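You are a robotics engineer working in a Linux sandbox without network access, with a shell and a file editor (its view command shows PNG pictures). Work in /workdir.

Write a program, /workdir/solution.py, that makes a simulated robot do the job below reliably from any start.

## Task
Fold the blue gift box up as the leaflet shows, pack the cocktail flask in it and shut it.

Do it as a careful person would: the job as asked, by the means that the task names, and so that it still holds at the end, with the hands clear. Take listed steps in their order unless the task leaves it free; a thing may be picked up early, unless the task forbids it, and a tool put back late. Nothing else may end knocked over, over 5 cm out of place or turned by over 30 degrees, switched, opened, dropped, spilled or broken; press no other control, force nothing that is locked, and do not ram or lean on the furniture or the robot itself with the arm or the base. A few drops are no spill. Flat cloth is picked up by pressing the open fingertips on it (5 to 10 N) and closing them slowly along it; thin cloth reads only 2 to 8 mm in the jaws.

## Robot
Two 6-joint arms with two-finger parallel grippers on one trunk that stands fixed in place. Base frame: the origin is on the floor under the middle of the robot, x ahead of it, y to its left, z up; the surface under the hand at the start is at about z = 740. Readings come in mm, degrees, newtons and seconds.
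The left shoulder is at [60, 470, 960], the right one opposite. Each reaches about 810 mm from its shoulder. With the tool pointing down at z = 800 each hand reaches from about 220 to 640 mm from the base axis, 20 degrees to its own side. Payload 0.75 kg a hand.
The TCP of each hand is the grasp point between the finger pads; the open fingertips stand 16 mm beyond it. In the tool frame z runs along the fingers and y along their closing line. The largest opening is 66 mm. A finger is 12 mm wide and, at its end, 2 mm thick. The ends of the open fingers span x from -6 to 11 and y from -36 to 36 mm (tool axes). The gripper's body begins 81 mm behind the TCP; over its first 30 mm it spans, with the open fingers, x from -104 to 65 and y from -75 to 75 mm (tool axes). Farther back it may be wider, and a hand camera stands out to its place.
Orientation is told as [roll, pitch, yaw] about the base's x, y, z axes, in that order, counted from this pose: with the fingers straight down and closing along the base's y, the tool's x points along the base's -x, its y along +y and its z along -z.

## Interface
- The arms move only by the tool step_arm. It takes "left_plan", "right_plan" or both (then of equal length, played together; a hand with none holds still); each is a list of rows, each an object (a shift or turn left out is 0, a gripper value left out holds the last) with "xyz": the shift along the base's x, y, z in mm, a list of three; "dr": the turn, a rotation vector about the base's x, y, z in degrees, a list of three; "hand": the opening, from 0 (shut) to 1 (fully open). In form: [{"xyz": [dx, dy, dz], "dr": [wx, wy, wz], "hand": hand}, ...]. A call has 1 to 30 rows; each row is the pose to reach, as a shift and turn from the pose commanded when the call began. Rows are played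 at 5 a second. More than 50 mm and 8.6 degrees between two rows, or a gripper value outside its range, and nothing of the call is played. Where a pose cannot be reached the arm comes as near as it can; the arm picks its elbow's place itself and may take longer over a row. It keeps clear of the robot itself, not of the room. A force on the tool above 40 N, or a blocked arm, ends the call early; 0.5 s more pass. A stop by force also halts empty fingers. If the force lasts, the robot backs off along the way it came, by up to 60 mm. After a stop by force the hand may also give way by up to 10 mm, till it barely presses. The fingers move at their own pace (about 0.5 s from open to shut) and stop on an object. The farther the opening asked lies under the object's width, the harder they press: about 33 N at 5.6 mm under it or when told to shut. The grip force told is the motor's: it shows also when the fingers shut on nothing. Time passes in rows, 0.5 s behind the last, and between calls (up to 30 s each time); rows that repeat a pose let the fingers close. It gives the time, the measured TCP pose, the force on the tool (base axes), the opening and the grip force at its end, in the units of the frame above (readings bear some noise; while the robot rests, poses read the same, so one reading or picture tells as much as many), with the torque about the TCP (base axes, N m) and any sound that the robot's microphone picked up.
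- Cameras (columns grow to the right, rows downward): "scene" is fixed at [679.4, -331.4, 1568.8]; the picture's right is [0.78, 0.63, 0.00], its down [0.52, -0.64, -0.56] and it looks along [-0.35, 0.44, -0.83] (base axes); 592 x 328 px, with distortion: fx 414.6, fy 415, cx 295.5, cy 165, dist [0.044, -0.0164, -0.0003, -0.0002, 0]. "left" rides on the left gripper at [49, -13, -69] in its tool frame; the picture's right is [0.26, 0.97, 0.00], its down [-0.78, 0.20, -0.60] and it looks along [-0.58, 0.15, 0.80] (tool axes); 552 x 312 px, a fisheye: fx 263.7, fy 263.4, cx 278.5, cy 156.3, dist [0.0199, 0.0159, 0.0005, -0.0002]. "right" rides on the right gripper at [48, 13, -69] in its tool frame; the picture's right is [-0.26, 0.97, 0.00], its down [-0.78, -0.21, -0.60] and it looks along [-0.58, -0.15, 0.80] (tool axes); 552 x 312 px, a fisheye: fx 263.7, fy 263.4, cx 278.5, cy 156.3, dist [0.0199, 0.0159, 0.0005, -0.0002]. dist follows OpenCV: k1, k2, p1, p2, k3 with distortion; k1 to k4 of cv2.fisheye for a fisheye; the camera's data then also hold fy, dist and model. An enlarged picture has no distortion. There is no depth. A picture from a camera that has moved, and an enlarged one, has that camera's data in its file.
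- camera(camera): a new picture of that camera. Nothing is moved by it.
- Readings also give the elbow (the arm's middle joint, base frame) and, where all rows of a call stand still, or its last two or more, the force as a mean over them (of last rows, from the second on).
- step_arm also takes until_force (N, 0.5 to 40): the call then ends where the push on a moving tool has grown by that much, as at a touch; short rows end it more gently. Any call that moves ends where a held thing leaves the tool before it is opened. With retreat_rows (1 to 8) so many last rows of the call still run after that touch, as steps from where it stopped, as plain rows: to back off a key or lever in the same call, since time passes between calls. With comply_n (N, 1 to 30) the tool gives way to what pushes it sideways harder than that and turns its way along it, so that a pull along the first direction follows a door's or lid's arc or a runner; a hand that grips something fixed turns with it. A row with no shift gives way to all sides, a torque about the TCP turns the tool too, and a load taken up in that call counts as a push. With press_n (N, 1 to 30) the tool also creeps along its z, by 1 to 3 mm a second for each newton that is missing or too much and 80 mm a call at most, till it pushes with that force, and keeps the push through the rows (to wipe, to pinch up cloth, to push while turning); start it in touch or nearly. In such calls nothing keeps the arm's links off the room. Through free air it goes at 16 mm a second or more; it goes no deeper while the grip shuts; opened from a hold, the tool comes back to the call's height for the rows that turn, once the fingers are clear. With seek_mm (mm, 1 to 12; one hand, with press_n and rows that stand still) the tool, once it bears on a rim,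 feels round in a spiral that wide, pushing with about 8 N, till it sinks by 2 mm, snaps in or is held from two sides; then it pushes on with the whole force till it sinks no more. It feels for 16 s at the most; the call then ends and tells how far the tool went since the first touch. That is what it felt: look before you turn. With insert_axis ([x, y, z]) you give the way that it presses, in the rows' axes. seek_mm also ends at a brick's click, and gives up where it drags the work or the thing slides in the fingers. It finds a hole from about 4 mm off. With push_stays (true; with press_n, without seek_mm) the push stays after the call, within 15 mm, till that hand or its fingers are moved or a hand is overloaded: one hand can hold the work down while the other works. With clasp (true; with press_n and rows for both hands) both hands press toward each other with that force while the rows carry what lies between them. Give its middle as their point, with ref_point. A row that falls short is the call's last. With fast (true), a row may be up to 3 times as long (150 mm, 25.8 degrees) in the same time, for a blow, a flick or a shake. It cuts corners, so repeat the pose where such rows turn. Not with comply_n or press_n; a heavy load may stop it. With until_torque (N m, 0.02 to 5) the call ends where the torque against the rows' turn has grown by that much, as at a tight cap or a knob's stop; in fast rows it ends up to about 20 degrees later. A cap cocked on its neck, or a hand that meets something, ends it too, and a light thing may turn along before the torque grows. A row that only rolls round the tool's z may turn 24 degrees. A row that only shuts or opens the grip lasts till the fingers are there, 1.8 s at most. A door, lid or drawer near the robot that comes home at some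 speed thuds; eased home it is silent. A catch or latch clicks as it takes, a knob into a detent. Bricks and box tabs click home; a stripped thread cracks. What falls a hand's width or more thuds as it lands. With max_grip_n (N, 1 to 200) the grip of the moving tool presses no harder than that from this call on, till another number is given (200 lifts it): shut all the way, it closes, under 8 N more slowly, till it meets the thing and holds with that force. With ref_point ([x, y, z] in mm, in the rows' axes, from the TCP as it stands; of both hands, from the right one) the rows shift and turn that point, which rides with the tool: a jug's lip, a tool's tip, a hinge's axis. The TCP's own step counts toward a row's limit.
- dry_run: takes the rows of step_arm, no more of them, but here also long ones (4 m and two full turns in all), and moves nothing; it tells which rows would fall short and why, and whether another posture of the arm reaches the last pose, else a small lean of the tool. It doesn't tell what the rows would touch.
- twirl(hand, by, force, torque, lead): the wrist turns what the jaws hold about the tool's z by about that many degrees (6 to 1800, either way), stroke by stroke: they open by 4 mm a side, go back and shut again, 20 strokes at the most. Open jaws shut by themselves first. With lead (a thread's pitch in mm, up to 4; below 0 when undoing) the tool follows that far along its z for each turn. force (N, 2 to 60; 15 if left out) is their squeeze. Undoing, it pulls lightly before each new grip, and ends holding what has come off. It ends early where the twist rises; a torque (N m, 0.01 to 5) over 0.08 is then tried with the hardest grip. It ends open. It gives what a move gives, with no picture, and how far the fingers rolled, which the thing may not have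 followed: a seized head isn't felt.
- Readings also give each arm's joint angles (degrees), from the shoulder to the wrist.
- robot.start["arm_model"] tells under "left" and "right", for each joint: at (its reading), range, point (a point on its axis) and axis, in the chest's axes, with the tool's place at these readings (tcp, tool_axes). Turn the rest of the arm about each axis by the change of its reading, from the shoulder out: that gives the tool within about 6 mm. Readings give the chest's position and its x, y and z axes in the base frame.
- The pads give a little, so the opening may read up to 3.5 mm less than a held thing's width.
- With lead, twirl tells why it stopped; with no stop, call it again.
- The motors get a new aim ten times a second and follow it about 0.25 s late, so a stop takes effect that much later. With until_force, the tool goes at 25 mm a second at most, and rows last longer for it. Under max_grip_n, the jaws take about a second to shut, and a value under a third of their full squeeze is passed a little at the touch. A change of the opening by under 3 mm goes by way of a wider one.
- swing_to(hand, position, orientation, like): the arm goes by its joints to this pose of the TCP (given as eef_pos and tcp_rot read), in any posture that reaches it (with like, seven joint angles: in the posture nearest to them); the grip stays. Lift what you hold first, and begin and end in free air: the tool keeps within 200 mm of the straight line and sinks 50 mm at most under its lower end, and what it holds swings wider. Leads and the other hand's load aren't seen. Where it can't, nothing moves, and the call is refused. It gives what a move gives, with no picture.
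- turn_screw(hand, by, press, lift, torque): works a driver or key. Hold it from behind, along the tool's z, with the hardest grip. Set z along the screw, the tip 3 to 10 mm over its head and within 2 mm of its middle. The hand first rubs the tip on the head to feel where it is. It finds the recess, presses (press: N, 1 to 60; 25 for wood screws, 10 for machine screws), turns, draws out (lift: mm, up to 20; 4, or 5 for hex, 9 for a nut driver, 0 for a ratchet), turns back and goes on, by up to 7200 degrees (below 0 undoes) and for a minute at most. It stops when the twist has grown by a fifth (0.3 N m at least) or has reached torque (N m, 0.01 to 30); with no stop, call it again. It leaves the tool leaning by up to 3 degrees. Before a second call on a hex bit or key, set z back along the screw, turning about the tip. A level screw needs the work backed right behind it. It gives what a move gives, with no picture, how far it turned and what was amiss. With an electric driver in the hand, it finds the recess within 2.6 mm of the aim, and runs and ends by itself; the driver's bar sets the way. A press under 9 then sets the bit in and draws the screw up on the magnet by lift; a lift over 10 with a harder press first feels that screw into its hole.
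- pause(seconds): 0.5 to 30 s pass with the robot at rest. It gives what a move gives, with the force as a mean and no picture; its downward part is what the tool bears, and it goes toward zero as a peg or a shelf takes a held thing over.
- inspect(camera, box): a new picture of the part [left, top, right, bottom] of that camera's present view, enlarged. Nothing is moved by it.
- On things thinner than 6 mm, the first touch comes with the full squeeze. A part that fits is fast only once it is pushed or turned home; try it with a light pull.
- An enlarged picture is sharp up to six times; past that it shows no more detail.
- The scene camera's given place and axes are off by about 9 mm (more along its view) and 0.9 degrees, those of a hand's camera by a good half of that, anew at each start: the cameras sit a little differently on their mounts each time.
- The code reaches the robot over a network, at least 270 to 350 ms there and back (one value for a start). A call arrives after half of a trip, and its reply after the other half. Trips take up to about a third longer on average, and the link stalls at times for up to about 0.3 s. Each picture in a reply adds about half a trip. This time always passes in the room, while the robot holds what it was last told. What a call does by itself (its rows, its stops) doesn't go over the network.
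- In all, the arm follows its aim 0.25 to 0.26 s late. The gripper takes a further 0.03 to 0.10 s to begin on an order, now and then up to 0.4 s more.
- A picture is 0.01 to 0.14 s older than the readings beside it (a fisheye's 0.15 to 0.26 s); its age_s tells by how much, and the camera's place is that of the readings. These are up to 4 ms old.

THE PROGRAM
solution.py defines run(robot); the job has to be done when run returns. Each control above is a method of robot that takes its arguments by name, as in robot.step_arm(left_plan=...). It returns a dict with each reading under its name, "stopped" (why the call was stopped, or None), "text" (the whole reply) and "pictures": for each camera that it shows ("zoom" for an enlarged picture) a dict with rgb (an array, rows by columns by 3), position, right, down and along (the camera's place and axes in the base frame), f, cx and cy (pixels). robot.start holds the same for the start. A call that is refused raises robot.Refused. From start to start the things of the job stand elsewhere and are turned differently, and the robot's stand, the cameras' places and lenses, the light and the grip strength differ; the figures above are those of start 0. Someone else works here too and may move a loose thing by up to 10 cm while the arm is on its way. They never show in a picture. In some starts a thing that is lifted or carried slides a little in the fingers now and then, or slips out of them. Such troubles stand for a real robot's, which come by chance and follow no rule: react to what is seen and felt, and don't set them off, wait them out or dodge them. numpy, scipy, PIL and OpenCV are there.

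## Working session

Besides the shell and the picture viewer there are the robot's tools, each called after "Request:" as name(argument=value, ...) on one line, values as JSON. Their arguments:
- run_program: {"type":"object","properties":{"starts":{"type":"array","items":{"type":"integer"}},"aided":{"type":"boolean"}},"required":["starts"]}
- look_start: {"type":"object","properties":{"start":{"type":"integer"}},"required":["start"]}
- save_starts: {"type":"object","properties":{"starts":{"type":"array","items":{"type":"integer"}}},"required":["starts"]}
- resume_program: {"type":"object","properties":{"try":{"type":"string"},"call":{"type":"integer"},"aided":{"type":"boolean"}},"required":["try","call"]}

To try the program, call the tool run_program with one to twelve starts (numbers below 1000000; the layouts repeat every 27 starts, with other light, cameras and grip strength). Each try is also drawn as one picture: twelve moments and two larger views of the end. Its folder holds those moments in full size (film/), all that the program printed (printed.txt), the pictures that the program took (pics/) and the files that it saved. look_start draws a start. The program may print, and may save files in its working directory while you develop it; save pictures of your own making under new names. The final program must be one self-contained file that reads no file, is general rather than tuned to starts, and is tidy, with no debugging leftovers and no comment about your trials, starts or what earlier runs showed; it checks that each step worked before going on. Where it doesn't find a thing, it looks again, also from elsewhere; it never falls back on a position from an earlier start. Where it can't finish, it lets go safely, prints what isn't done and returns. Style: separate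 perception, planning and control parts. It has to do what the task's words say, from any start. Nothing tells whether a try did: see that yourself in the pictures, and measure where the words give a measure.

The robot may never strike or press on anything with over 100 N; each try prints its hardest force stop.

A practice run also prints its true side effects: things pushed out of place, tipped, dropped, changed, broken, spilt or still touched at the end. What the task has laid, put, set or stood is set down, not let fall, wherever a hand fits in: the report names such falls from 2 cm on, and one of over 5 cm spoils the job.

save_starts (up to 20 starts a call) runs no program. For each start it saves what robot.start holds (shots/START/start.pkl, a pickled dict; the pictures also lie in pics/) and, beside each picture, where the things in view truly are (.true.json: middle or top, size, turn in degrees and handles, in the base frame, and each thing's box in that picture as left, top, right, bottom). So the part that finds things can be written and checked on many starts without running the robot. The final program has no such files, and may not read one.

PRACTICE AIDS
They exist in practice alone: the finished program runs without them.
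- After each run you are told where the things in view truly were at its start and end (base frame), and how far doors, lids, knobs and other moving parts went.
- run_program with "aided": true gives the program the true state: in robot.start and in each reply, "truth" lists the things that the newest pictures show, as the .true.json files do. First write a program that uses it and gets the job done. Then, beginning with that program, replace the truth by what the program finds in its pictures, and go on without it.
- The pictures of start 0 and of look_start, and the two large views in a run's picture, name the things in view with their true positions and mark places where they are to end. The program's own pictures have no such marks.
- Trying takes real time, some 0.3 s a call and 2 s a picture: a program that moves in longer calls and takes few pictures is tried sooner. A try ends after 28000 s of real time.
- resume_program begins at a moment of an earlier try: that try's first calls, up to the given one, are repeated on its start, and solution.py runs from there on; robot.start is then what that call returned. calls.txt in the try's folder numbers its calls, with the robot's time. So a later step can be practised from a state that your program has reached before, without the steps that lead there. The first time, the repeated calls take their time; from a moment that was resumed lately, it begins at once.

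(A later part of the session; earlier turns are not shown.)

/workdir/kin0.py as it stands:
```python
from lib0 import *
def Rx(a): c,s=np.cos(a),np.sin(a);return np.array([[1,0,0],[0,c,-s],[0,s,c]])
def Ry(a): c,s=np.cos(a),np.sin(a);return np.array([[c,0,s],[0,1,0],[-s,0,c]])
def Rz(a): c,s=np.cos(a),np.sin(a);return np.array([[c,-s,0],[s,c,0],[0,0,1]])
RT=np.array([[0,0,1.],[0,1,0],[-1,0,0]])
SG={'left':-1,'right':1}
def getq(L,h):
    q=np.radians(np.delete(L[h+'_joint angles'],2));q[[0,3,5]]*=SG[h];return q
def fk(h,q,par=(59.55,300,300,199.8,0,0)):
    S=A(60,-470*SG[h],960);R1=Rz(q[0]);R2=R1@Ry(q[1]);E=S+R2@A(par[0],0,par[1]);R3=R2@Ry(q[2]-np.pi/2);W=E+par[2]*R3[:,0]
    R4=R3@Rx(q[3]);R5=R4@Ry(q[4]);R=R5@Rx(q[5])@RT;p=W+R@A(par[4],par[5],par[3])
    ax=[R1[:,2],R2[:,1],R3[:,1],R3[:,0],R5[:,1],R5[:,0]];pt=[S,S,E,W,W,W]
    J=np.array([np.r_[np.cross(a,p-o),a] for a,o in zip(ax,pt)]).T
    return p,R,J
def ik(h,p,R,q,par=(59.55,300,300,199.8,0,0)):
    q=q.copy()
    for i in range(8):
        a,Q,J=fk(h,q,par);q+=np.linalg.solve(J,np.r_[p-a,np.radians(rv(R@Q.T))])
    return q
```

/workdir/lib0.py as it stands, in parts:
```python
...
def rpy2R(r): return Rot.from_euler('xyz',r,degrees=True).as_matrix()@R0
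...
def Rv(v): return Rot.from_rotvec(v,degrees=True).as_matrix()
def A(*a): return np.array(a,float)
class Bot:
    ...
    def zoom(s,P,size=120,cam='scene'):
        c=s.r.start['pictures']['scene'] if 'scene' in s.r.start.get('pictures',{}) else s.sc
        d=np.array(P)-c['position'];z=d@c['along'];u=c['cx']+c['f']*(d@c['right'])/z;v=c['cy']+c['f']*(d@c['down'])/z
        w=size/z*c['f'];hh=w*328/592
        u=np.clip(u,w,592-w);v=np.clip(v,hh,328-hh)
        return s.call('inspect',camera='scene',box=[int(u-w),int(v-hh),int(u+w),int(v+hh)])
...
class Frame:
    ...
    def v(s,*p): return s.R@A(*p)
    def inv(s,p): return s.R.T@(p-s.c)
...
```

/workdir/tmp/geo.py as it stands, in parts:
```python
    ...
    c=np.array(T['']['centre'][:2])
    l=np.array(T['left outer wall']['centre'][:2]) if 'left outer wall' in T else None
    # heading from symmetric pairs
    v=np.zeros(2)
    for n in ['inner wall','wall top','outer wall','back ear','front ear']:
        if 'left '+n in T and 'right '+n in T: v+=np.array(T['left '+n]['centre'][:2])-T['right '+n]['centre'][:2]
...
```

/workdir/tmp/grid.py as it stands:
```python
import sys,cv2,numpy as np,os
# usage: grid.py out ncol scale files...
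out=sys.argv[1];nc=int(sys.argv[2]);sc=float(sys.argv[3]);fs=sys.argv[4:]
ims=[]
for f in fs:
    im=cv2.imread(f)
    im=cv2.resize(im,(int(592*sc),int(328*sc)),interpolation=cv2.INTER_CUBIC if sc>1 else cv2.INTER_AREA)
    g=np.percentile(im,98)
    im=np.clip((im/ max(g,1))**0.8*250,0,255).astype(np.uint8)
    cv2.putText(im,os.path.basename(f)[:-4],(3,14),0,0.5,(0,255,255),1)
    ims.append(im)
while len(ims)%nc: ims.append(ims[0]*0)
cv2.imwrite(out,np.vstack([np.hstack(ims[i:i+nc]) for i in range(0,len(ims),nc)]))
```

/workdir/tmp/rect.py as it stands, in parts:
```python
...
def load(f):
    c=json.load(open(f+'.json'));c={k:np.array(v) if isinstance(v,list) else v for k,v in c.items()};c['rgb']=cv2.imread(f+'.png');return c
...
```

```bash
cd /workdir; python3 tmp/grid.py tmp/a.png 2 1.0 $(ls runs/007_start25/pics/*zoom.png | head -4)
```

```text
(no output)
```

View /workdir/tmp/a.png

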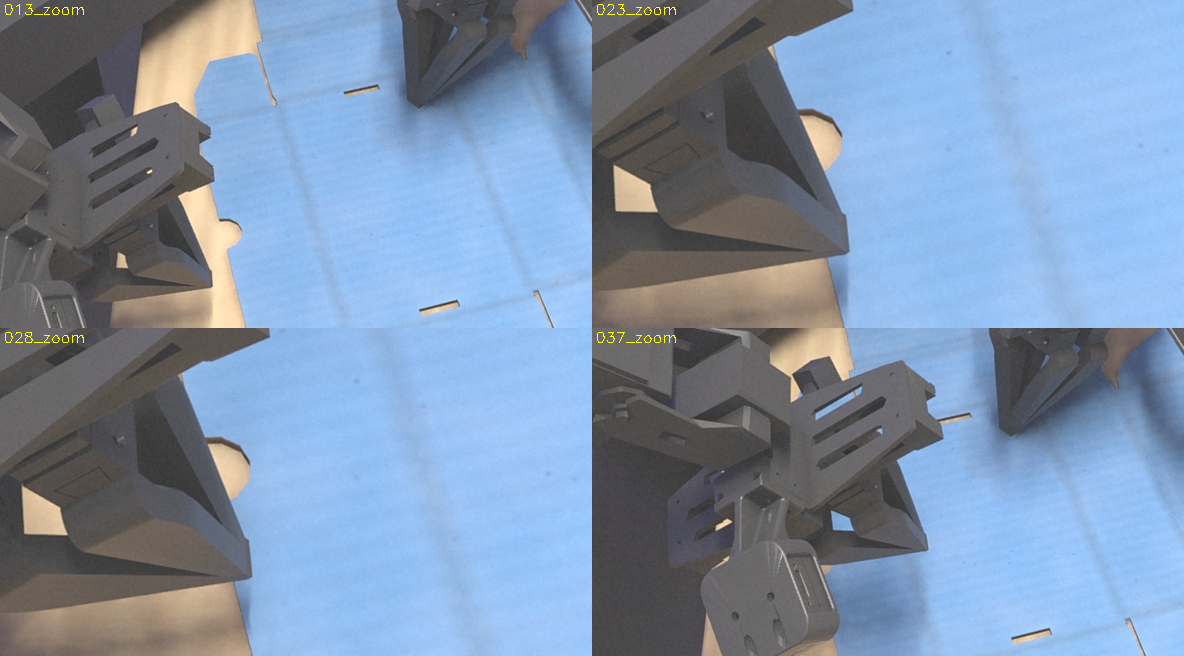

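```bash
cd /workdir; cat > vis0.py <<'E'
from kin0 import *
from scipy.optimize import least_squares
from scipy.ndimage import map_coordinates
HALF=[(246.7,0),(246.7,52),(245,60),(240.5,66.5),(234,70.7),(226,72),(202.5,72),(202.5,77.5),(195.5,78.5),(181,118.5),(147.5,118.5),(124.5,105.5),(116,98.5),(110,91),(106,84),(104.8,77.5),
 (102.8,77.5),(102.8,85),(100.5,85.5),(99,107),(84.5,131.5),(59,131.5),(55,127.5),(55,86),(52,86),(53,95),(53,139.4),(48.7,140),(45.5,194),(10,194),(8.5,196.5),(-8.5,196.5),(-10,194),(-45.5,194),(-48.7,140),(-53,139.4),(-53,95),(-52,86),(-55,86),(-55,127.5),(-59,131.5),(-84.5,131.5),(-99,107),(-100.5,85.5),(-102,85),(-102,10.7),(-96.5,9.2),(-92.7,5.3),(-91.3,0)]
OUT=np.array(HALF+[(x,-y) for x,y in HALF[-2:0:-1]],float)
def sample(poly,step=5,minlen=8):
    P=[];N=[]
    for a,b in zip(poly,np.roll(poly,-1,0)):
        L=np.linalg.norm(b-a)
        if L<minlen: continue
        n=max(1,int((L-3)/step));t=(np.arange(n)+.5)/n*(L-3)/L+1.5/L
        P+=list(a+t[:,None]*(b-a));N+=[A(b[1]-a[1],a[0]-b[0])/L]*n
    return np.array(P),np.array(N)
def camR(c): 
    R=np.stack([c['right'],c['down'],c['along']],1);u,_,v=np.linalg.svd(R);return u@v
def proj(c,Pc):
    x,y,z=Pc[...,0],Pc[...,1],Pc[...,2];m=c.get('model')
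    if m=='fisheye':
        r=np.hypot(x,y)+1e-9;t=np.arctan2(r,z);k=c['dist'];s=t*(1+k[0]*t**2+k[1]*t**4+k[2]*t**6+k[3]*t**8)/r;u,v=x*s,y*s
    else:
        z=np.maximum(z,1e-3);u,v=x/z,y/z
        if m=='radial':
            k=c['dist'];r=np.minimum(u*u+v*v,1.5);s=1+k[0]*r+k[1]*r*r+k[4]*r**3;u,v=u*s+2*k[2]*u*v+k[3]*(r+2*u*u),v*s+k[2]*(r+2*v*v)+2*k[3]*u*v
    return np.stack([c['cx']+c['f']*u,c['cy']+c.get('fy',c['f'])*v],-1)
def blueness(rgb):
    f=cv2.GaussianBlur(rgb.astype('f4'),(0,0),.7);return (f[...,2]-f[...,0])/(f[...,2]+f[...,0]+20),f.max(2)
def edges(c,S,R,t,P,N,rad):
    uv=proj(c,(P-t)@R);n=proj(c,(P+N-t)@R)-uv
    T=np.c_[-N[:,1],N[:,0],N[:,2]];tg=proj(c,(P+T-t)@R)-uv;tg/=np.linalg.norm(tg,axis=1)[:,None]+1e-9
    n=n-tg*(n*tg).sum(1)[:,None];n/=np.linalg.norm(n,axis=1)[:,None]+1e-9
    o=np.arange(-rad-4,rad+4.1,.5);q=uv[:,None]+o[None,:,None]*n[:,None]
    s=map_coordinates(S,[q[...,1],q[...,0]],order=1,cval=0)
    a,b=s[:,:-12],s[:,12:]
    sc=np.minimum(a-.06,-b-.04);g=(s[:,4:-8]-s[:,8:-4])*(sc>0)*np.exp(-.5*(o[6:-6]/(rad*1.0))**2)
    k=g.argmax(1);i=np.arange(len(P));ok=g[i,k]>.05
    k2=np.clip(k[:,None]+np.arange(0,13),0,len(o)-1);w=s[i[:,None],k2];fr=np.clip((w-w[:,-1:])/(w[:,:1]-w[:,-1:]+1e-6),0,1)
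    d=o[k]+(fr.sum(1)-.5)*.5
    return ok,uv+d[:,None]*n,n
def fitcam(c,B,rads=(40,30,20,12,8,5,3,3)):
    S,V=blueness(c['rgb']);S=S*(V>.35*np.percentile(V,90))
    p,n=sample(OUT);P=np.c_[p,np.full(len(p),2.)]@B.R.T+B.c;N=np.c_[n,0*n[:,0]]@B.R.T
    R0_,t0=camR(c),np.array(c['position']);x=np.zeros(6)
    for rad in rads:
        ok,e,nn=edges(c,S,Rv(x[3:])@R0_,t0+x[:3],P,N,rad)
        if ok.sum()<15: return None
        f=lambda x:np.r_[((proj(c,(P[ok]-t0-x[:3])@(Rv(x[3:])@R0_))-e[ok])*nn[ok]).sum(1),x[:3]/(20 if rad<10 else 3),x[3:]/6]
        r=least_squares(f,x,loss='soft_l1' if rad>10 else 'cauchy',f_scale=max(.6,rad/8));x=r.x
    res=r.fun[:-6];cov=np.linalg.inv(r.jac.T@r.jac)*.25
    return x,(abs(res)<1).sum(),ok.sum(),np.median(abs(res)),np.sqrt(np.diag(cov)),(p[ok],res,e[ok],nn[ok])
def draw(c,B,x):
    im=cv2.resize(c['rgb'][...,::-1],None,fx=2,fy=2);p,n=sample(OUT,2,0);P=np.c_[p,np.full(len(p),2.)]@B.R.T+B.c
    for u in proj(c,(P-c['position']-x[:3])@(Rv(x[3:])@camR(c)))*2+.5:
        if abs(u).max()<3000: cv2.circle(im,(int(u[0]),int(u[1])),1,(0,0,255),-1)
    return im
def truthframe(T):
    T={t['name'][14:]:t for t in T if t['name'].startswith('blue')}
    M={'':(0,0),'back wall':(77,0),'front wall':(-76.8,0),'lid':(152.3,0),'tuck flap':(224.3,0)}
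    for s,n in((1,'left '),(-1,'right ')):
        for k,v in{'back ear':(75.6,107.15),'front ear':(-75.7,107.15),'inner wall':(0,170.9),'lid wing':(153.4,95.25),'outer wall':(0,114.05),'wall top':(0,142.9)}.items(): M[n+k]=(v[0],s*v[1])
    a=np.array([M[k] for k in M if k in T]);b=np.array([T[k]['centre'][:2] for k in M if k in T])
    z=((b-b.mean(0))@[1,1j]*np.conj((a-a.mean(0))@[1,1j])).sum();th=np.degrees(np.angle(z))
    return Frame(b.mean(0)-Rv([0,0,th])[:2,:2]@a.mean(0),th)
E
cat > tmp/pnp.py <<'E'
import sys;sys.path.insert(0,'.')
from vis0 import *
ALL=[]
for st in (25,9,21):
  out,pics,start=pickle.load(open(f'runs/008_start{st}/id.pkl','rb'));B=truthframe(start['truth']);ims=[]
  for h,o,c in pics:
    r=fitcam(c,B)
    if r is None: continue
    x=r[0];L=o[2];p=np.array(L[h+'_eef_pos']);R=rpy2R(L[h+'_tcp_rot']);tp=p+16*R[:,2]
    dt=c['position']+x[:3]+Rv(x[3:])@(tp-c['position'])-tp
    if r[1]>60 and r[1]>.7*r[2]:
        ALL.append((st,h,getq(L,h),c,x,r[5],B,o))
        if st!=21:print(st,h[0],'q',np.degrees(getq(L,h)).round(),'dtip',dt,'rot',x[3:],'rotT',R.T@x[3:],r[1:3],'%.2f'%r[3],r[4][:3])
    ims.append(draw(c,B,x))
  if st==25: cv2.imwrite('tmp/a.png',cv2.resize(np.vstack([np.hstack(ims[i:i+3]) for i in (0,15)]),None,fx=.55,fy=.55,interpolation=cv2.INTER_AREA))
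pickle.dump(ALL,open('tmp/pnp.pkl','wb'));print(len(ALL))
E
python3 tmp/pnp.py
```

```text
25 l q [-51.  43.  69. -15.  66.  54.] dtip [ 0.9 13.7 -2.1] rot [ 3.7 -0.4 -0. ] rotT [ 0.1  3.7 -0.5] (np.int64(80), np.int64(82)) 0.20 [1.  0.6 0.2]
25 l q [-49.  13. 116. -60.  26.  62.] dtip [-11.6   4.2  -6.6] rot [ 1.5  1.3 -2.4] rotT [1.6 2.5 1. ] (np.int64(88), np.int64(88)) 0.07 [1.4 1.1 0.8]
25 l q [-48.  13. 106. -34.  53.  17.] dtip [-6.   8.5 -2.8] rot [ 3.6  0.4 -1.1] rotT [-2.1  3.2  0. ] (np.int64(106), np.int64(106)) 0.10 [0.4 0.5 0.3]
25 l q [ -53.   14.  125. -101.   14.  129.] dtip [-9.1 -0.5 -4. ] rot [-0.7  1.1 -3. ] rotT [ 2.9 -1.   1.2] (np.int64(83), np.int64(83)) 0.06 [1.3 1.  0.6]
25 l q [-41.  36.  78. -35.  57. -19.] dtip [-9.   3.6 -2.2] rot [ 3.6  0.8 -1. ] rotT [-3.6  1.4 -0.1] (np.int64(87), np.int64(89)) 0.12 [0.7 0.6 0.3]
25 l q [-39.  11. 116. -46.  51.  87.] dtip [-4.  10.8 -5.5] rot [ 2.6  1.5 -1.9] rotT [2.4 2.6 0.1] (np.int64(99), np.int64(99)) 0.11 [1.3 0.6 0.6]
25 l q [-62.  14. 105.  -2.  43. -62.] dtip [-2.1  1.  -1. ] rot [ 3.6 -0.8  0.3] rotT [-3.6 -0.9  0.4] (np.int64(136), np.int64(136)) 0.11 [0.5 0.5 0.4]
25 l q [-42.  26.  90. -34.  50.  76.] dtip [-4.  10.9 -7.7] rot [ 3.   1.  -1.2] rotT [1.9 2.8 0.3] (np.int64(91), np.int64(91)) 0.10 [1.5 0.7 0.6]
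25 l q [-40.  24.  96. -53.  41.  77.] dtip [-9.6  7.1 -9.5] rot [ 2.1  1.4 -2.1] rotT [2.2 2.4 0.6] (np.int64(67), np.int64(67)) 0.11 [1.6 1.4 0.8]
25 l q [-49.  12. 122. -37.  17.  65.] dtip [-7.8  5.6 -6.8] rot [ 1.9  1.2 -1.7] rotT [1.7 1.8 1.2] (np.int64(115), np.int64(115)) 0.11 [1.3 0.7 0.5]
25 l q [-55.  27.  92. -33.  54.  60.] dtip [-1.1 13.5 -7.2] rot [ 3.1  0.1 -1. ] rotT [0.7 3.2 0. ] (np.int64(61), np.int64(61)) 0.09 [2.4 1.7 5.1]
25 l q [-37.  15. 128. -69.  39.  53.] dtip [-12.3   1.1   0.3] rot [ 1.3  1.8 -2.3] rotT [0.3 3.2 0.4] (np.int64(154), np.int64(156)) 0.12 [0.2 0.2 0.2]
25 l q [-38.  16. 106. -36.  38.  42.] dtip [-10.3   5.6  -5.9] rot [ 2.6  1.2 -1.4] rotT [0.1 3.1 0.7] (np.int64(104), np.int64(104)) 0.10 [1.  0.8 0.4]
25 l q [-40.  18. 102. -25.  48.  33.] dtip [-7.2  8.1 -3.6] rot [ 3.2  0.8 -0.7] rotT [-0.9  3.2  0.4] (np.int64(118), np.int64(118)) 0.10 [1.  0.7 0.2]
25 r q [51. 33. 80. 21. 52.  2.] dtip [ 3.3 -1.   5.4] rot [ 2.6  3.2 -5.6] rotT [-2.7 -1.2  6.3] (np.int64(121), np.int64(121)) 0.10 [0.6 0.6 0.5]
25 r q [ 64.  15. 110. -16.  34.  14.] dtip [ 2.1 -2.3  1.2] rot [ 3.2  3.2 -5.9] rotT [-1.9 -0.2  7.2] (np.int64(167), np.int64(167)) 0.10 [0.6 0.4 0.3]
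25 r q [58. 30. 94. 35. 31. -3.] dtip [ 9.  -4.   4.6] rot [ 2.4  3.9 -5.7] rotT [-2.  -1.3  7. ] (np.int64(128), np.int64(128)) 0.10 [0.7 0.7 0.3]
25 r q [ 42.  33.  75.  28.  62. -18.] dtip [ 4.2 -0.6  6.3] rot [ 2.9  3.  -5.2] rotT [-2.6 -2.4  5.6] (np.int64(120), np.int64(120)) 0.11 [0.6 0.4 0.7]
25 r q [39. 28. 88. 29. 62.  9.] dtip [3.4 0.4 4.8] rot [ 2.6  2.7 -5.6] rotT [-3.8 -0.7  5.6] (np.int64(125), np.int64(125)) 0.09 [0.6 0.5 0.9]
25 r q [ 56.  36.  90.  41.  29. -71.] dtip [11.1 -0.9  6.5] rot [ 2.3  3.5 -6.3] rotT [ 1.2 -2.1  7.2] (np.int64(123), np.int64(123)) 0.07 [0.7 0.3 0.2]
25 r q [46. 34. 90. 42. 33. 23.] dtip [ 6.9 -4.9  5.6] rot [ 2.8  3.9 -5.9] rotT [-2.4 -0.   7.2] (np.int64(98), np.int64(98)) 0.15 [1.  0.7 1.1]
25 r q [54. 30. 94. 38. 33. 34.] dtip [ 6.3 -3.9  4.4] rot [ 2.6  3.8 -5.7] rotT [-2.6  0.2  6.9] (np.int64(118), np.int64(118)) 0.10 [0.5 0.5 0.6]
25 r q [42. 36. 68. 19. 76. 22.] dtip [-0.1  0.3  5.3] rot [ 2.7  2.6 -5. ] rotT [-4.   0.4  4.9] (np.int64(117), np.int64(117)) 0.13 [0.7 0.6 0.9]
25 r q [60. 31. 84. 11. 34. 22.] dtip [ 4.7 -4.8  4.1] rot [ 3.1  4.1 -5.3] rotT [-2.  -0.4  7.1] (np.int64(119), np.int64(119)) 0.10 [0.7 0.8 0.4]
25 r q [  50.   12.  134.  112.   12. -107.] dtip [11.2 -8.5  1.2] rot [ 1.7  3.2 -6.9] rotT [ 1.6 -0.9  7.5] (np.int64(151), np.int64(152)) 0.12 [1.  0.4 0.5]
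25 r q [58. 34. 75. -6. 45. 27.] dtip [ 0.9 -4.3  2.2] rot [ 3.6  3.6 -5. ] rotT [-2.3  0.3  6.7] (np.int64(113), np.int64(114)) 0.11 [0.5 0.7 0.6]
25 r q [ 60.  24.  96.   9.  30. -14.] dtip [ 6.7 -3.5  4. ] rot [ 3.1  3.8 -5.5] rotT [-1.2 -1.5  7.1] (np.int64(146), np.int64(146)) 0.10 [0.6 0.5 0.3]
25 r q [ 52.  27.  97.  31.  23. -76.] dtip [ 9.3 -3.1  6.6] rot [ 3.1  3.4 -6.1] rotT [ 1.4 -1.4  7.4] (np.int64(135), np.int64(135)) 0.10 [0.8 0.3 0.3]
9 l q [-51.  43.  68. -15.  67.  54.] dtip [ 3.6 -6.6  2.2] rot [-3.8  2.2  1. ] rotT [ 1.5 -4.2 -0.8] (np.int64(89), np.int64(89)) 0.08 [0.5 0.4 0.3]
9 l q [-49.  13. 116. -61.  26.  63.] dtip [15.6  2.5  3.1] rot [-2.7  0.3  2.9] rotT [-0.4 -3.1 -2.5] (np.int64(74), np.int64(74)) 0.08 [1.1 1.4 1.1]
9 l q [-49.  14. 106. -34.  54.  17.] dtip [ 7.6 -3.7  3.6] rot [-4.   1.4  2. ] rotT [ 3.4 -2.8 -1.5] (np.int64(77), np.int64(77)) 0.15 [0.8 1.1 0.5]
9 l q [-53.  14. 125. -99.  14. 127.] dtip [17.6  6.3  2. ] rot [-1.5  0.4  3.2] rotT [-2.  -0.9 -2.8] (np.int64(91), np.int64(91)) 0.05 [1.  0.6 0.7]
9 l q [-41.  36.  78. -35.  57. -19.] dtip [5.5 1.9 3.1] rot [-4.7  0.3  1.7] rotT [ 4.9 -0.8 -0.9] (np.int64(70), np.int64(70)) 0.13 [0.8 1.  0.5]
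9 l q [-39.  11. 117. -46.  51.  87.] dtip [13.  -7.   6.3] rot [-3.6  0.4  2.5] rotT [-1.2 -3.9 -1.4] (np.int64(95), np.int64(95)) 0.06 [1.6 0.8 0.8]
9 l q [-62.  14. 105.  -3.  43. -61.] dtip [-0.6  2.3 -1.8] rot [-3.2  2.   1.4] rotT [ 2.9  1.5 -2.3] (np.int64(155), np.int64(155)) 0.12 [0.2 0.7 0.2]
9 l q [-42.  26.  90. -34.  51.  75.] dtip [10.3 -4.2  6.9] rot [-3.7  0.8  1.7] rotT [-0.7 -3.7 -1.6] (np.int64(78), np.int64(78)) 0.07 [1.1 0.7 0.7]
9 l q [-49.  12. 122. -36.  18.  65.] dtip [14.   2.1  2.9] rot [-2.4  0.7  2.6] rotT [-0.6 -1.9 -3. ] (np.int64(114), np.int64(114)) 0.12 [0.7 0.7 0.3]
9 l q [-55.  27.  92. -32.  54.  60.] dtip [ 8.  -7.9  5.3] rot [-3.5  1.9  1.8] rotT [ 0.7 -4.1 -1.4] (np.int64(66), np.int64(66)) 0.08 [1.8 0.8 0.7]
9 l q [-37.  16. 128. -69.  40.  53.] dtip [15.6 -0.4  0.3] rot [-2.5 -0.6  3.7] rotT [ 1.  -3.9 -2.1] (np.int64(112), np.int64(112)) 0.11 [0.3 0.5 0.4]
9 l q [-38.  17. 105. -35.  39.  42.] dtip [11.7  1.7  2.8] rot [-3.7  0.2  2. ] rotT [ 1.2 -3.4 -2.1] (np.int64(96), np.int64(96)) 0.09 [0.6 1.2 0.8]
9 l q [-40.  18. 102. -25.  48.  33.] dtip [ 9.  -1.2  1.8] rot [-4.   0.7  1.6] rotT [ 2.2 -3.4 -1.7] (np.int64(109), np.int64(109)) 0.10 [0.5 1.  0.7]
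9 r q [51. 32. 81. 21. 51.  1.] dtip [ 0.3 -5.4  6.1] rot [ 1.4  4.3 -1.2] rotT [-3.2  1.8  2.8] (np.int64(129), np.int64(131)) 0.12 [0.3 0.5 0.6]
9 r q [ 64.  15. 110. -16.  35.  14.] dtip [  3.7 -10.8  -1.1] rot [-0.2  3.6 -3.5] rotT [-1.6  2.5  4. ] (np.int64(149), np.int64(149)) 0.08 [0.3 0.3 0.4]
9 r q [58. 30. 94. 35. 32. -3.] dtip [ 3.1 -4.6  4.6] rot [ 1.5  4.2 -1.3] rotT [-2.8  1.4  3.4] (np.int64(120), np.int64(120)) 0.06 [0.2 0.4 0.4]
9 r q [ 42.  33.  75.  28.  62. -19.] dtip [ 1.3 -5.3  8. ] rot [ 1.9  4.  -0.6] rotT [-3.9  0.6  2.1] (np.int64(132), np.int64(132)) 0.06 [0.4 0.4 0.8]
9 r q [39. 28. 88. 28. 62.  9.] dtip [-0.4 -2.2 10.4] rot [ 2.2  4.1 -1.2] rotT [-3.4  2.6  2.2] (np.int64(117), np.int64(118)) 0.09 [0.4 0.4 1. ]
9 r q [ 56.  36.  89.  41.  29. -71.] dtip [ 8.2 -4.8  5.7] rot [ 1.3  4.  -1.3] rotT [-2.3 -1.5  3.4] (np.int64(128), np.int64(128)) 0.09 [0.6 0.4 0.3]
9 r q [46. 34. 91. 42. 33. 22.] dtip [ 1.9 -2.1  6.5] rot [ 2.6  3.8 -1.4] rotT [-2.1  2.6  3.5] (np.int64(100), np.int64(101)) 0.13 [0.3 0.3 0.3]
9 r q [54. 30. 94. 38. 33. 34.] dtip [ 1.6 -2.3  7.2] rot [ 2.   4.2 -1.3] rotT [-1.6  3.   3.5] (np.int64(119), np.int64(120)) 0.09 [0.3 0.4 0.4]
9 r q [42. 36. 68. 19. 77. 22.] dtip [-1.8 -3.6  9.8] rot [ 1.9  4.4 -0.8] rotT [-3.1  3.4  1.4] (np.int64(109), np.int64(111)) 0.08 [0.7 0.6 0.9]
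9 r q [61. 30. 84. 10. 33. 22.] dtip [ 2.8 -8.1  1.2] rot [ 0.6  4.2 -1.7] rotT [-1.5  2.3  3.7] (np.int64(116), np.int64(116)) 0.12 [0.3 0.8 0.6]
9 r q [  50.   11.  134.  112.   12. -107.] dtip [9.6 2.  7.5] rot [ 3.7  2.3 -2.4] rotT [-1.8 -2.1  4.1] (np.int64(168), np.int64(171)) 0.09 [0.5 0.2 0.5]
9 r q [58. 34. 76. -7. 45. 27.] dtip [  1.8 -10.5  -0.3] rot [ 0.5  4.3 -2.1] rotT [-1.5  2.9  3.4] (np.int64(105), np.int64(105)) 0.11 [0.4 0.8 0.9]
9 r q [ 60.  24.  96.   9.  30. -14.] dtip [ 4.8 -8.7  1.4] rot [ 0.3  4.1 -2.1] rotT [-2.3  1.3  3.8] (np.int64(133), np.int64(133)) 0.08 [0.5 0.4 0.4]
9 r q [ 53.  26.  97.  30.  23. -76.] dtip [ 8.5 -6.1  3.1] rot [ 1.1  3.9 -1.6] rotT [-2.  -1.   3.7] (np.int64(114), np.int64(114)) 0.07 [1.  0.4 0.4]
83
```

View /workdir/tmp/a.png

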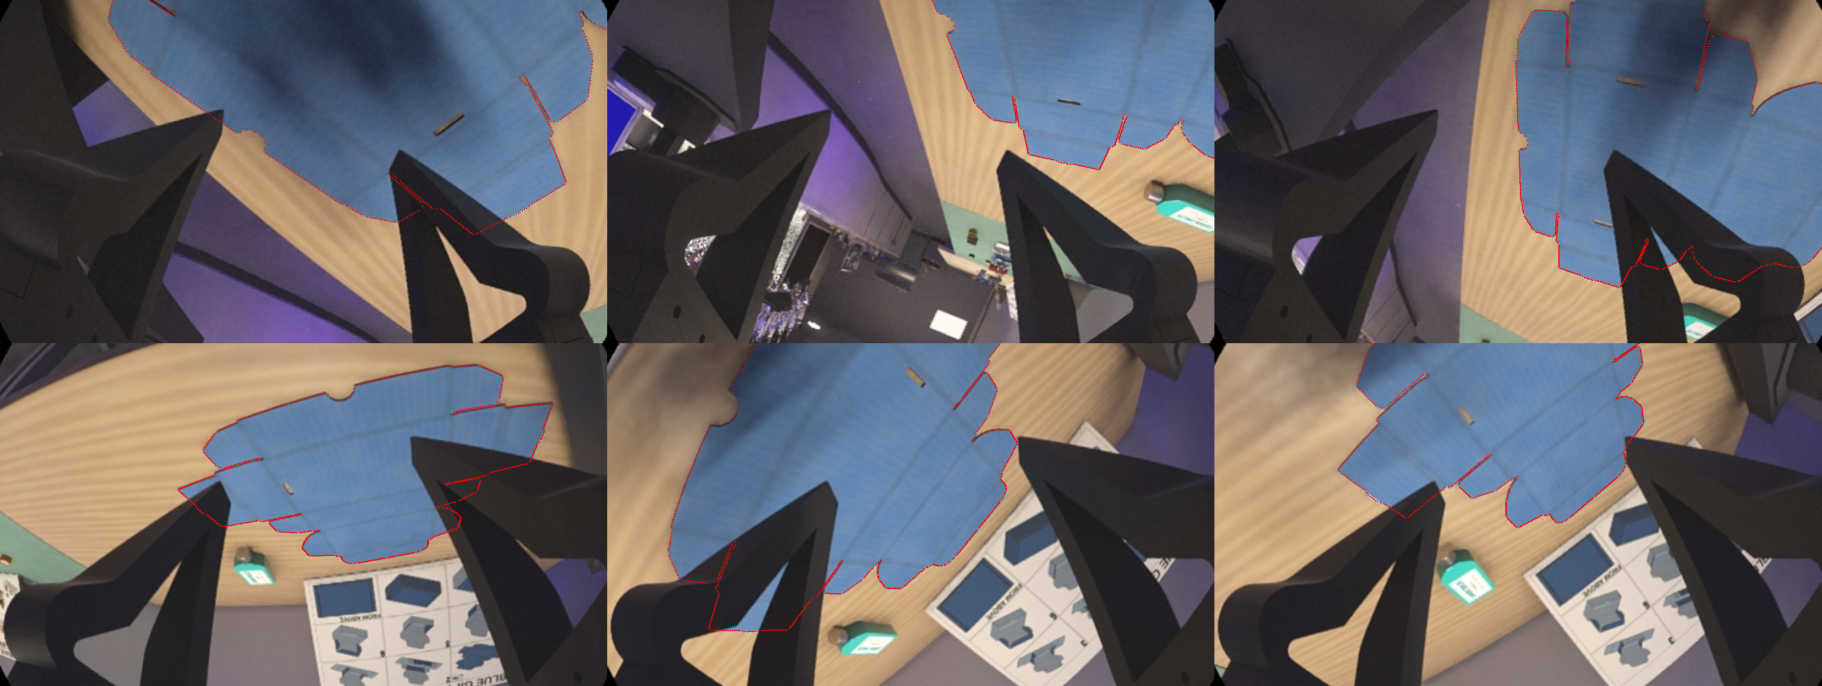

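```bash
cd /workdir; cat > tmp/cal.py <<'E'
import sys;sys.path.insert(0,'.')
from vis0 import *
np.set_printoptions(precision=2)
ALL=pickle.load(open('tmp/pnp.pkl','rb'))
def grav(h,q):
    p,R,J=fk(h,q); W=p-199.8*R[:,2];c=W+90*R[:,2]-15*R[:,0];g=A(0,0,-1)
    return np.array([(J[:3,j]+np.cross(J[3:,j],c-p))@g/1000 for j in range(6)])
for st in (25,9,21):
  for h in('left','right'):
    D=[a for a in ALL if a[0]==st and a[1]==h]
    pre=[]
    for _,_,q,c,x,(p,res,e,nn),B,o in D:
        L=o[2];tp=np.array(L[h+'_eef_pos']);R=rpy2R(L[h+'_tcp_rot']);q=ik(h,tp,R,q)
        J=fk(h,q)[2].copy();J[:3]/=1000;T=-J.T@np.r_[L[h+'_ft_force'],L[h+'_torque']]
        m=abs(res)<1
        pre.append((q,R.T@(c['position']-tp),R.T@camR(c),c,np.c_[p[m],np.full(m.sum(),2.)]@B.R.T+B.c,e[m],nn[m],grav(h,q),x))
    def pose(x,d,mode):
        q,ct,cR,c,P,e,nn,g,_=d
        dq=x[:6]+(x[12:18]*g if mode>=1 else 0)+(x[18:24]*np.tanh(g/.01) if mode>=2 else 0)
        p,R,_=fk(h,q+np.radians(dq));return p+R@(ct+x[6:9]),R@Rv(x[9:12])@cR,p,R
    for mode in (0,1,2):
        def f(x):
            r=[]
            for d in pre:
                t,R,_,_=pose(x,d,mode);r.append(((proj(d[3],(d[4]-t)@R)-d[5])*d[6]).sum(1))
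            return np.r_[np.concatenate(r),x[:6]/3,x[6:9]/4,x[9:12]/.5,x[12:18]/10,x[18:]/1]
        r=least_squares(f,np.zeros(24));x=r.x
        er=[]
        for d in pre:
            t,R,p,Rt=pose(x,d,mode);t2=d[3]['position']+d[8][:3];R2=Rv(d[8][3:])@camR(d[3]);pt=t+R[:,2]*150
            er.append(np.r_[t2+R2@R.T@(pt-t)-pt,rv(R2@R.T)])
        print(st,h[0],mode,'px %.2f'%r.fun[:-24].std(),'dq',x[:6],'cam',x[6:12],*(['g',x[13:18]] if mode else []),*(['bl',x[19:24]] if mode>1 else []),'err',np.std(er,0)[:3])
E
python3 tmp/cal.py
```

```text
25 l 0 px 0.90 dq [-0.33  0.92 -0.94  3.01  2.11 -2.1 ] cam [ 4.57 -3.74 -3.59 -0.14  0.16  0.03] err [1.08 0.87 0.77]
25 l 1 px 0.71 dq [-0.39  2.28 -2.12  3.2   2.26 -2.13] cam [ 6.44 -3.42 -4.99 -0.21 -0.06  0.06] g [-1.95  2.33 -8.23  1.31 -7.14] err [0.53 0.9  0.58]
25 l 2 px 0.70 dq [-0.38  2.07 -1.86  3.15  2.27 -2.1 ] cam [ 6.42 -3.43 -4.85 -0.23 -0.06  0.07] g [-2.02  2.25 -4.33 -1.56 -5.21] bl [ 0.23 -0.21 -0.11  0.07 -0.04] err [0.53 0.91 0.57]
25 r 0 px 0.47 dq [-0.95 -0.3   0.15  3.73 -0.64  3.24] cam [ 1.45 -4.77 -1.67 -0.   -0.03 -0.09] err [1.01 0.77 0.59]
25 r 1 px 0.39 dq [-0.93 -0.74 -0.2   3.72 -0.83  3.09] cam [ 0.58 -4.58 -0.46 -0.04  0.08  0.05] g [ 0.2   2.6  -0.47 -2.33 -0.16] err [0.77 0.66 0.52]
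25 r 2 px 0.38 dq [-0.93 -0.19 -0.71  3.73 -0.82  3.07] cam [ 0.85 -4.67 -1.2  -0.04  0.03  0.07] g [-0.52  4.02 -1.03 -5.53 -0.8 ] bl [-0.02 -0.08 -0.    0.15  0.  ] err [0.82 0.58 0.54]
9 l 0 px 0.68 dq [ 1.22 -0.17  0.11 -4.5  -0.7   2.25] cam [ 0.87  4.86  2.74  0.11 -0.34 -0.01] err [0.57 0.75 0.66]
9 l 1 px 0.47 dq [ 1.22 -1.2   0.67 -4.64 -0.85  2.3 ] cam [-0.41  5.23  3.55  0.23 -0.18 -0.04] g [ 1.56 -0.7   5.41 -0.97 13.91] err [0.54 0.71 0.66]
9 l 2 px 0.45 dq [ 1.25 -0.98  0.67 -4.68 -0.82  2.33] cam [-0.33  5.44  3.52  0.27 -0.23 -0.02] g [ 1.34 -0.99  4.93 -5.7   7.76] bl [-0.11  0.07  0.06  0.14  0.02] err [0.48 0.72 0.6 ]
9 r 0 px 0.45 dq [-1.37 -0.16 -0.67  3.49  2.33 -0.33] cam [ 1.27 -3.05 -0.69 -0.42  0.63  0.08] err [0.52 0.76 0.53]
9 r 1 px 0.42 dq [-1.37 -0.02 -0.61  3.56  2.38 -0.33] cam [ 1.5  -3.25 -0.58 -0.43  0.55  0.1 ] g [ -0.23  -0.39   3.79   0.78 -15.79] err [0.49 0.8  0.5 ]
9 r 2 px 0.42 dq [-1.37  0.05 -0.61  3.57  2.38 -0.34] cam [ 1.44 -3.27 -0.69 -0.42  0.55  0.1 ] g [-0.36 -0.11  7.64  0.42 -6.39] bl [ 0.01 -0.07 -0.11 -0.01 -0.16] err [0.49 0.78 0.5 ]
21 l 0 px 0.35 dq [ 0.62  0.06  0.02 -1.69  0.17  3.87] cam [  5.17  -7.54 -12.97  -0.48  -0.09   0.22] err [0.7  0.92 0.46]
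21 l 1 px 0.32 dq [ 0.6  -0.21  0.01 -1.63  0.1   3.78] cam [  4.87  -7.27 -12.7   -0.44  -0.02   0.24] g [ 0.37  0.39 -1.41 -0.2  -1.1 ] err [0.67 0.96 0.43]
21 l 2 px 0.32 dq [ 0.61 -0.16  0.06 -1.66  0.11  3.83] cam [  4.92  -7.23 -12.63  -0.43  -0.05   0.23] g [ 0.29  0.22 -0.41 -2.67 -0.65] bl [-0.02  0.01 -0.01  0.07 -0.03] err [0.63 0.97 0.44]
21 r 0 px 0.43 dq [ 0.77  0.01 -0.09 -1.29 -0.48  2.37] cam [-2.96  1.74  8.82  0.16 -0.43 -0.09] err [0.51 0.59 0.33]
21 r 1 px 0.35 dq [ 0.81  0.38 -1.   -1.3  -0.57  2.33] cam [-3.3   1.36  8.91  0.1  -0.38 -0.03] g [-0.94  3.66 -0.37 -3.4  -0.  ] err [0.42 0.51 0.37]
21 r 2 px 0.35 dq [ 0.81  0.4  -0.96 -1.3  -0.57  2.32] cam [-3.28  1.37  8.79  0.11 -0.39 -0.03] g [-1.04  3.84  0.57 -3.87 -0.2 ] bl [ 0.04 -0.11 -0.03  0.02 -0.01] err [0.42 0.49 0.37]
```

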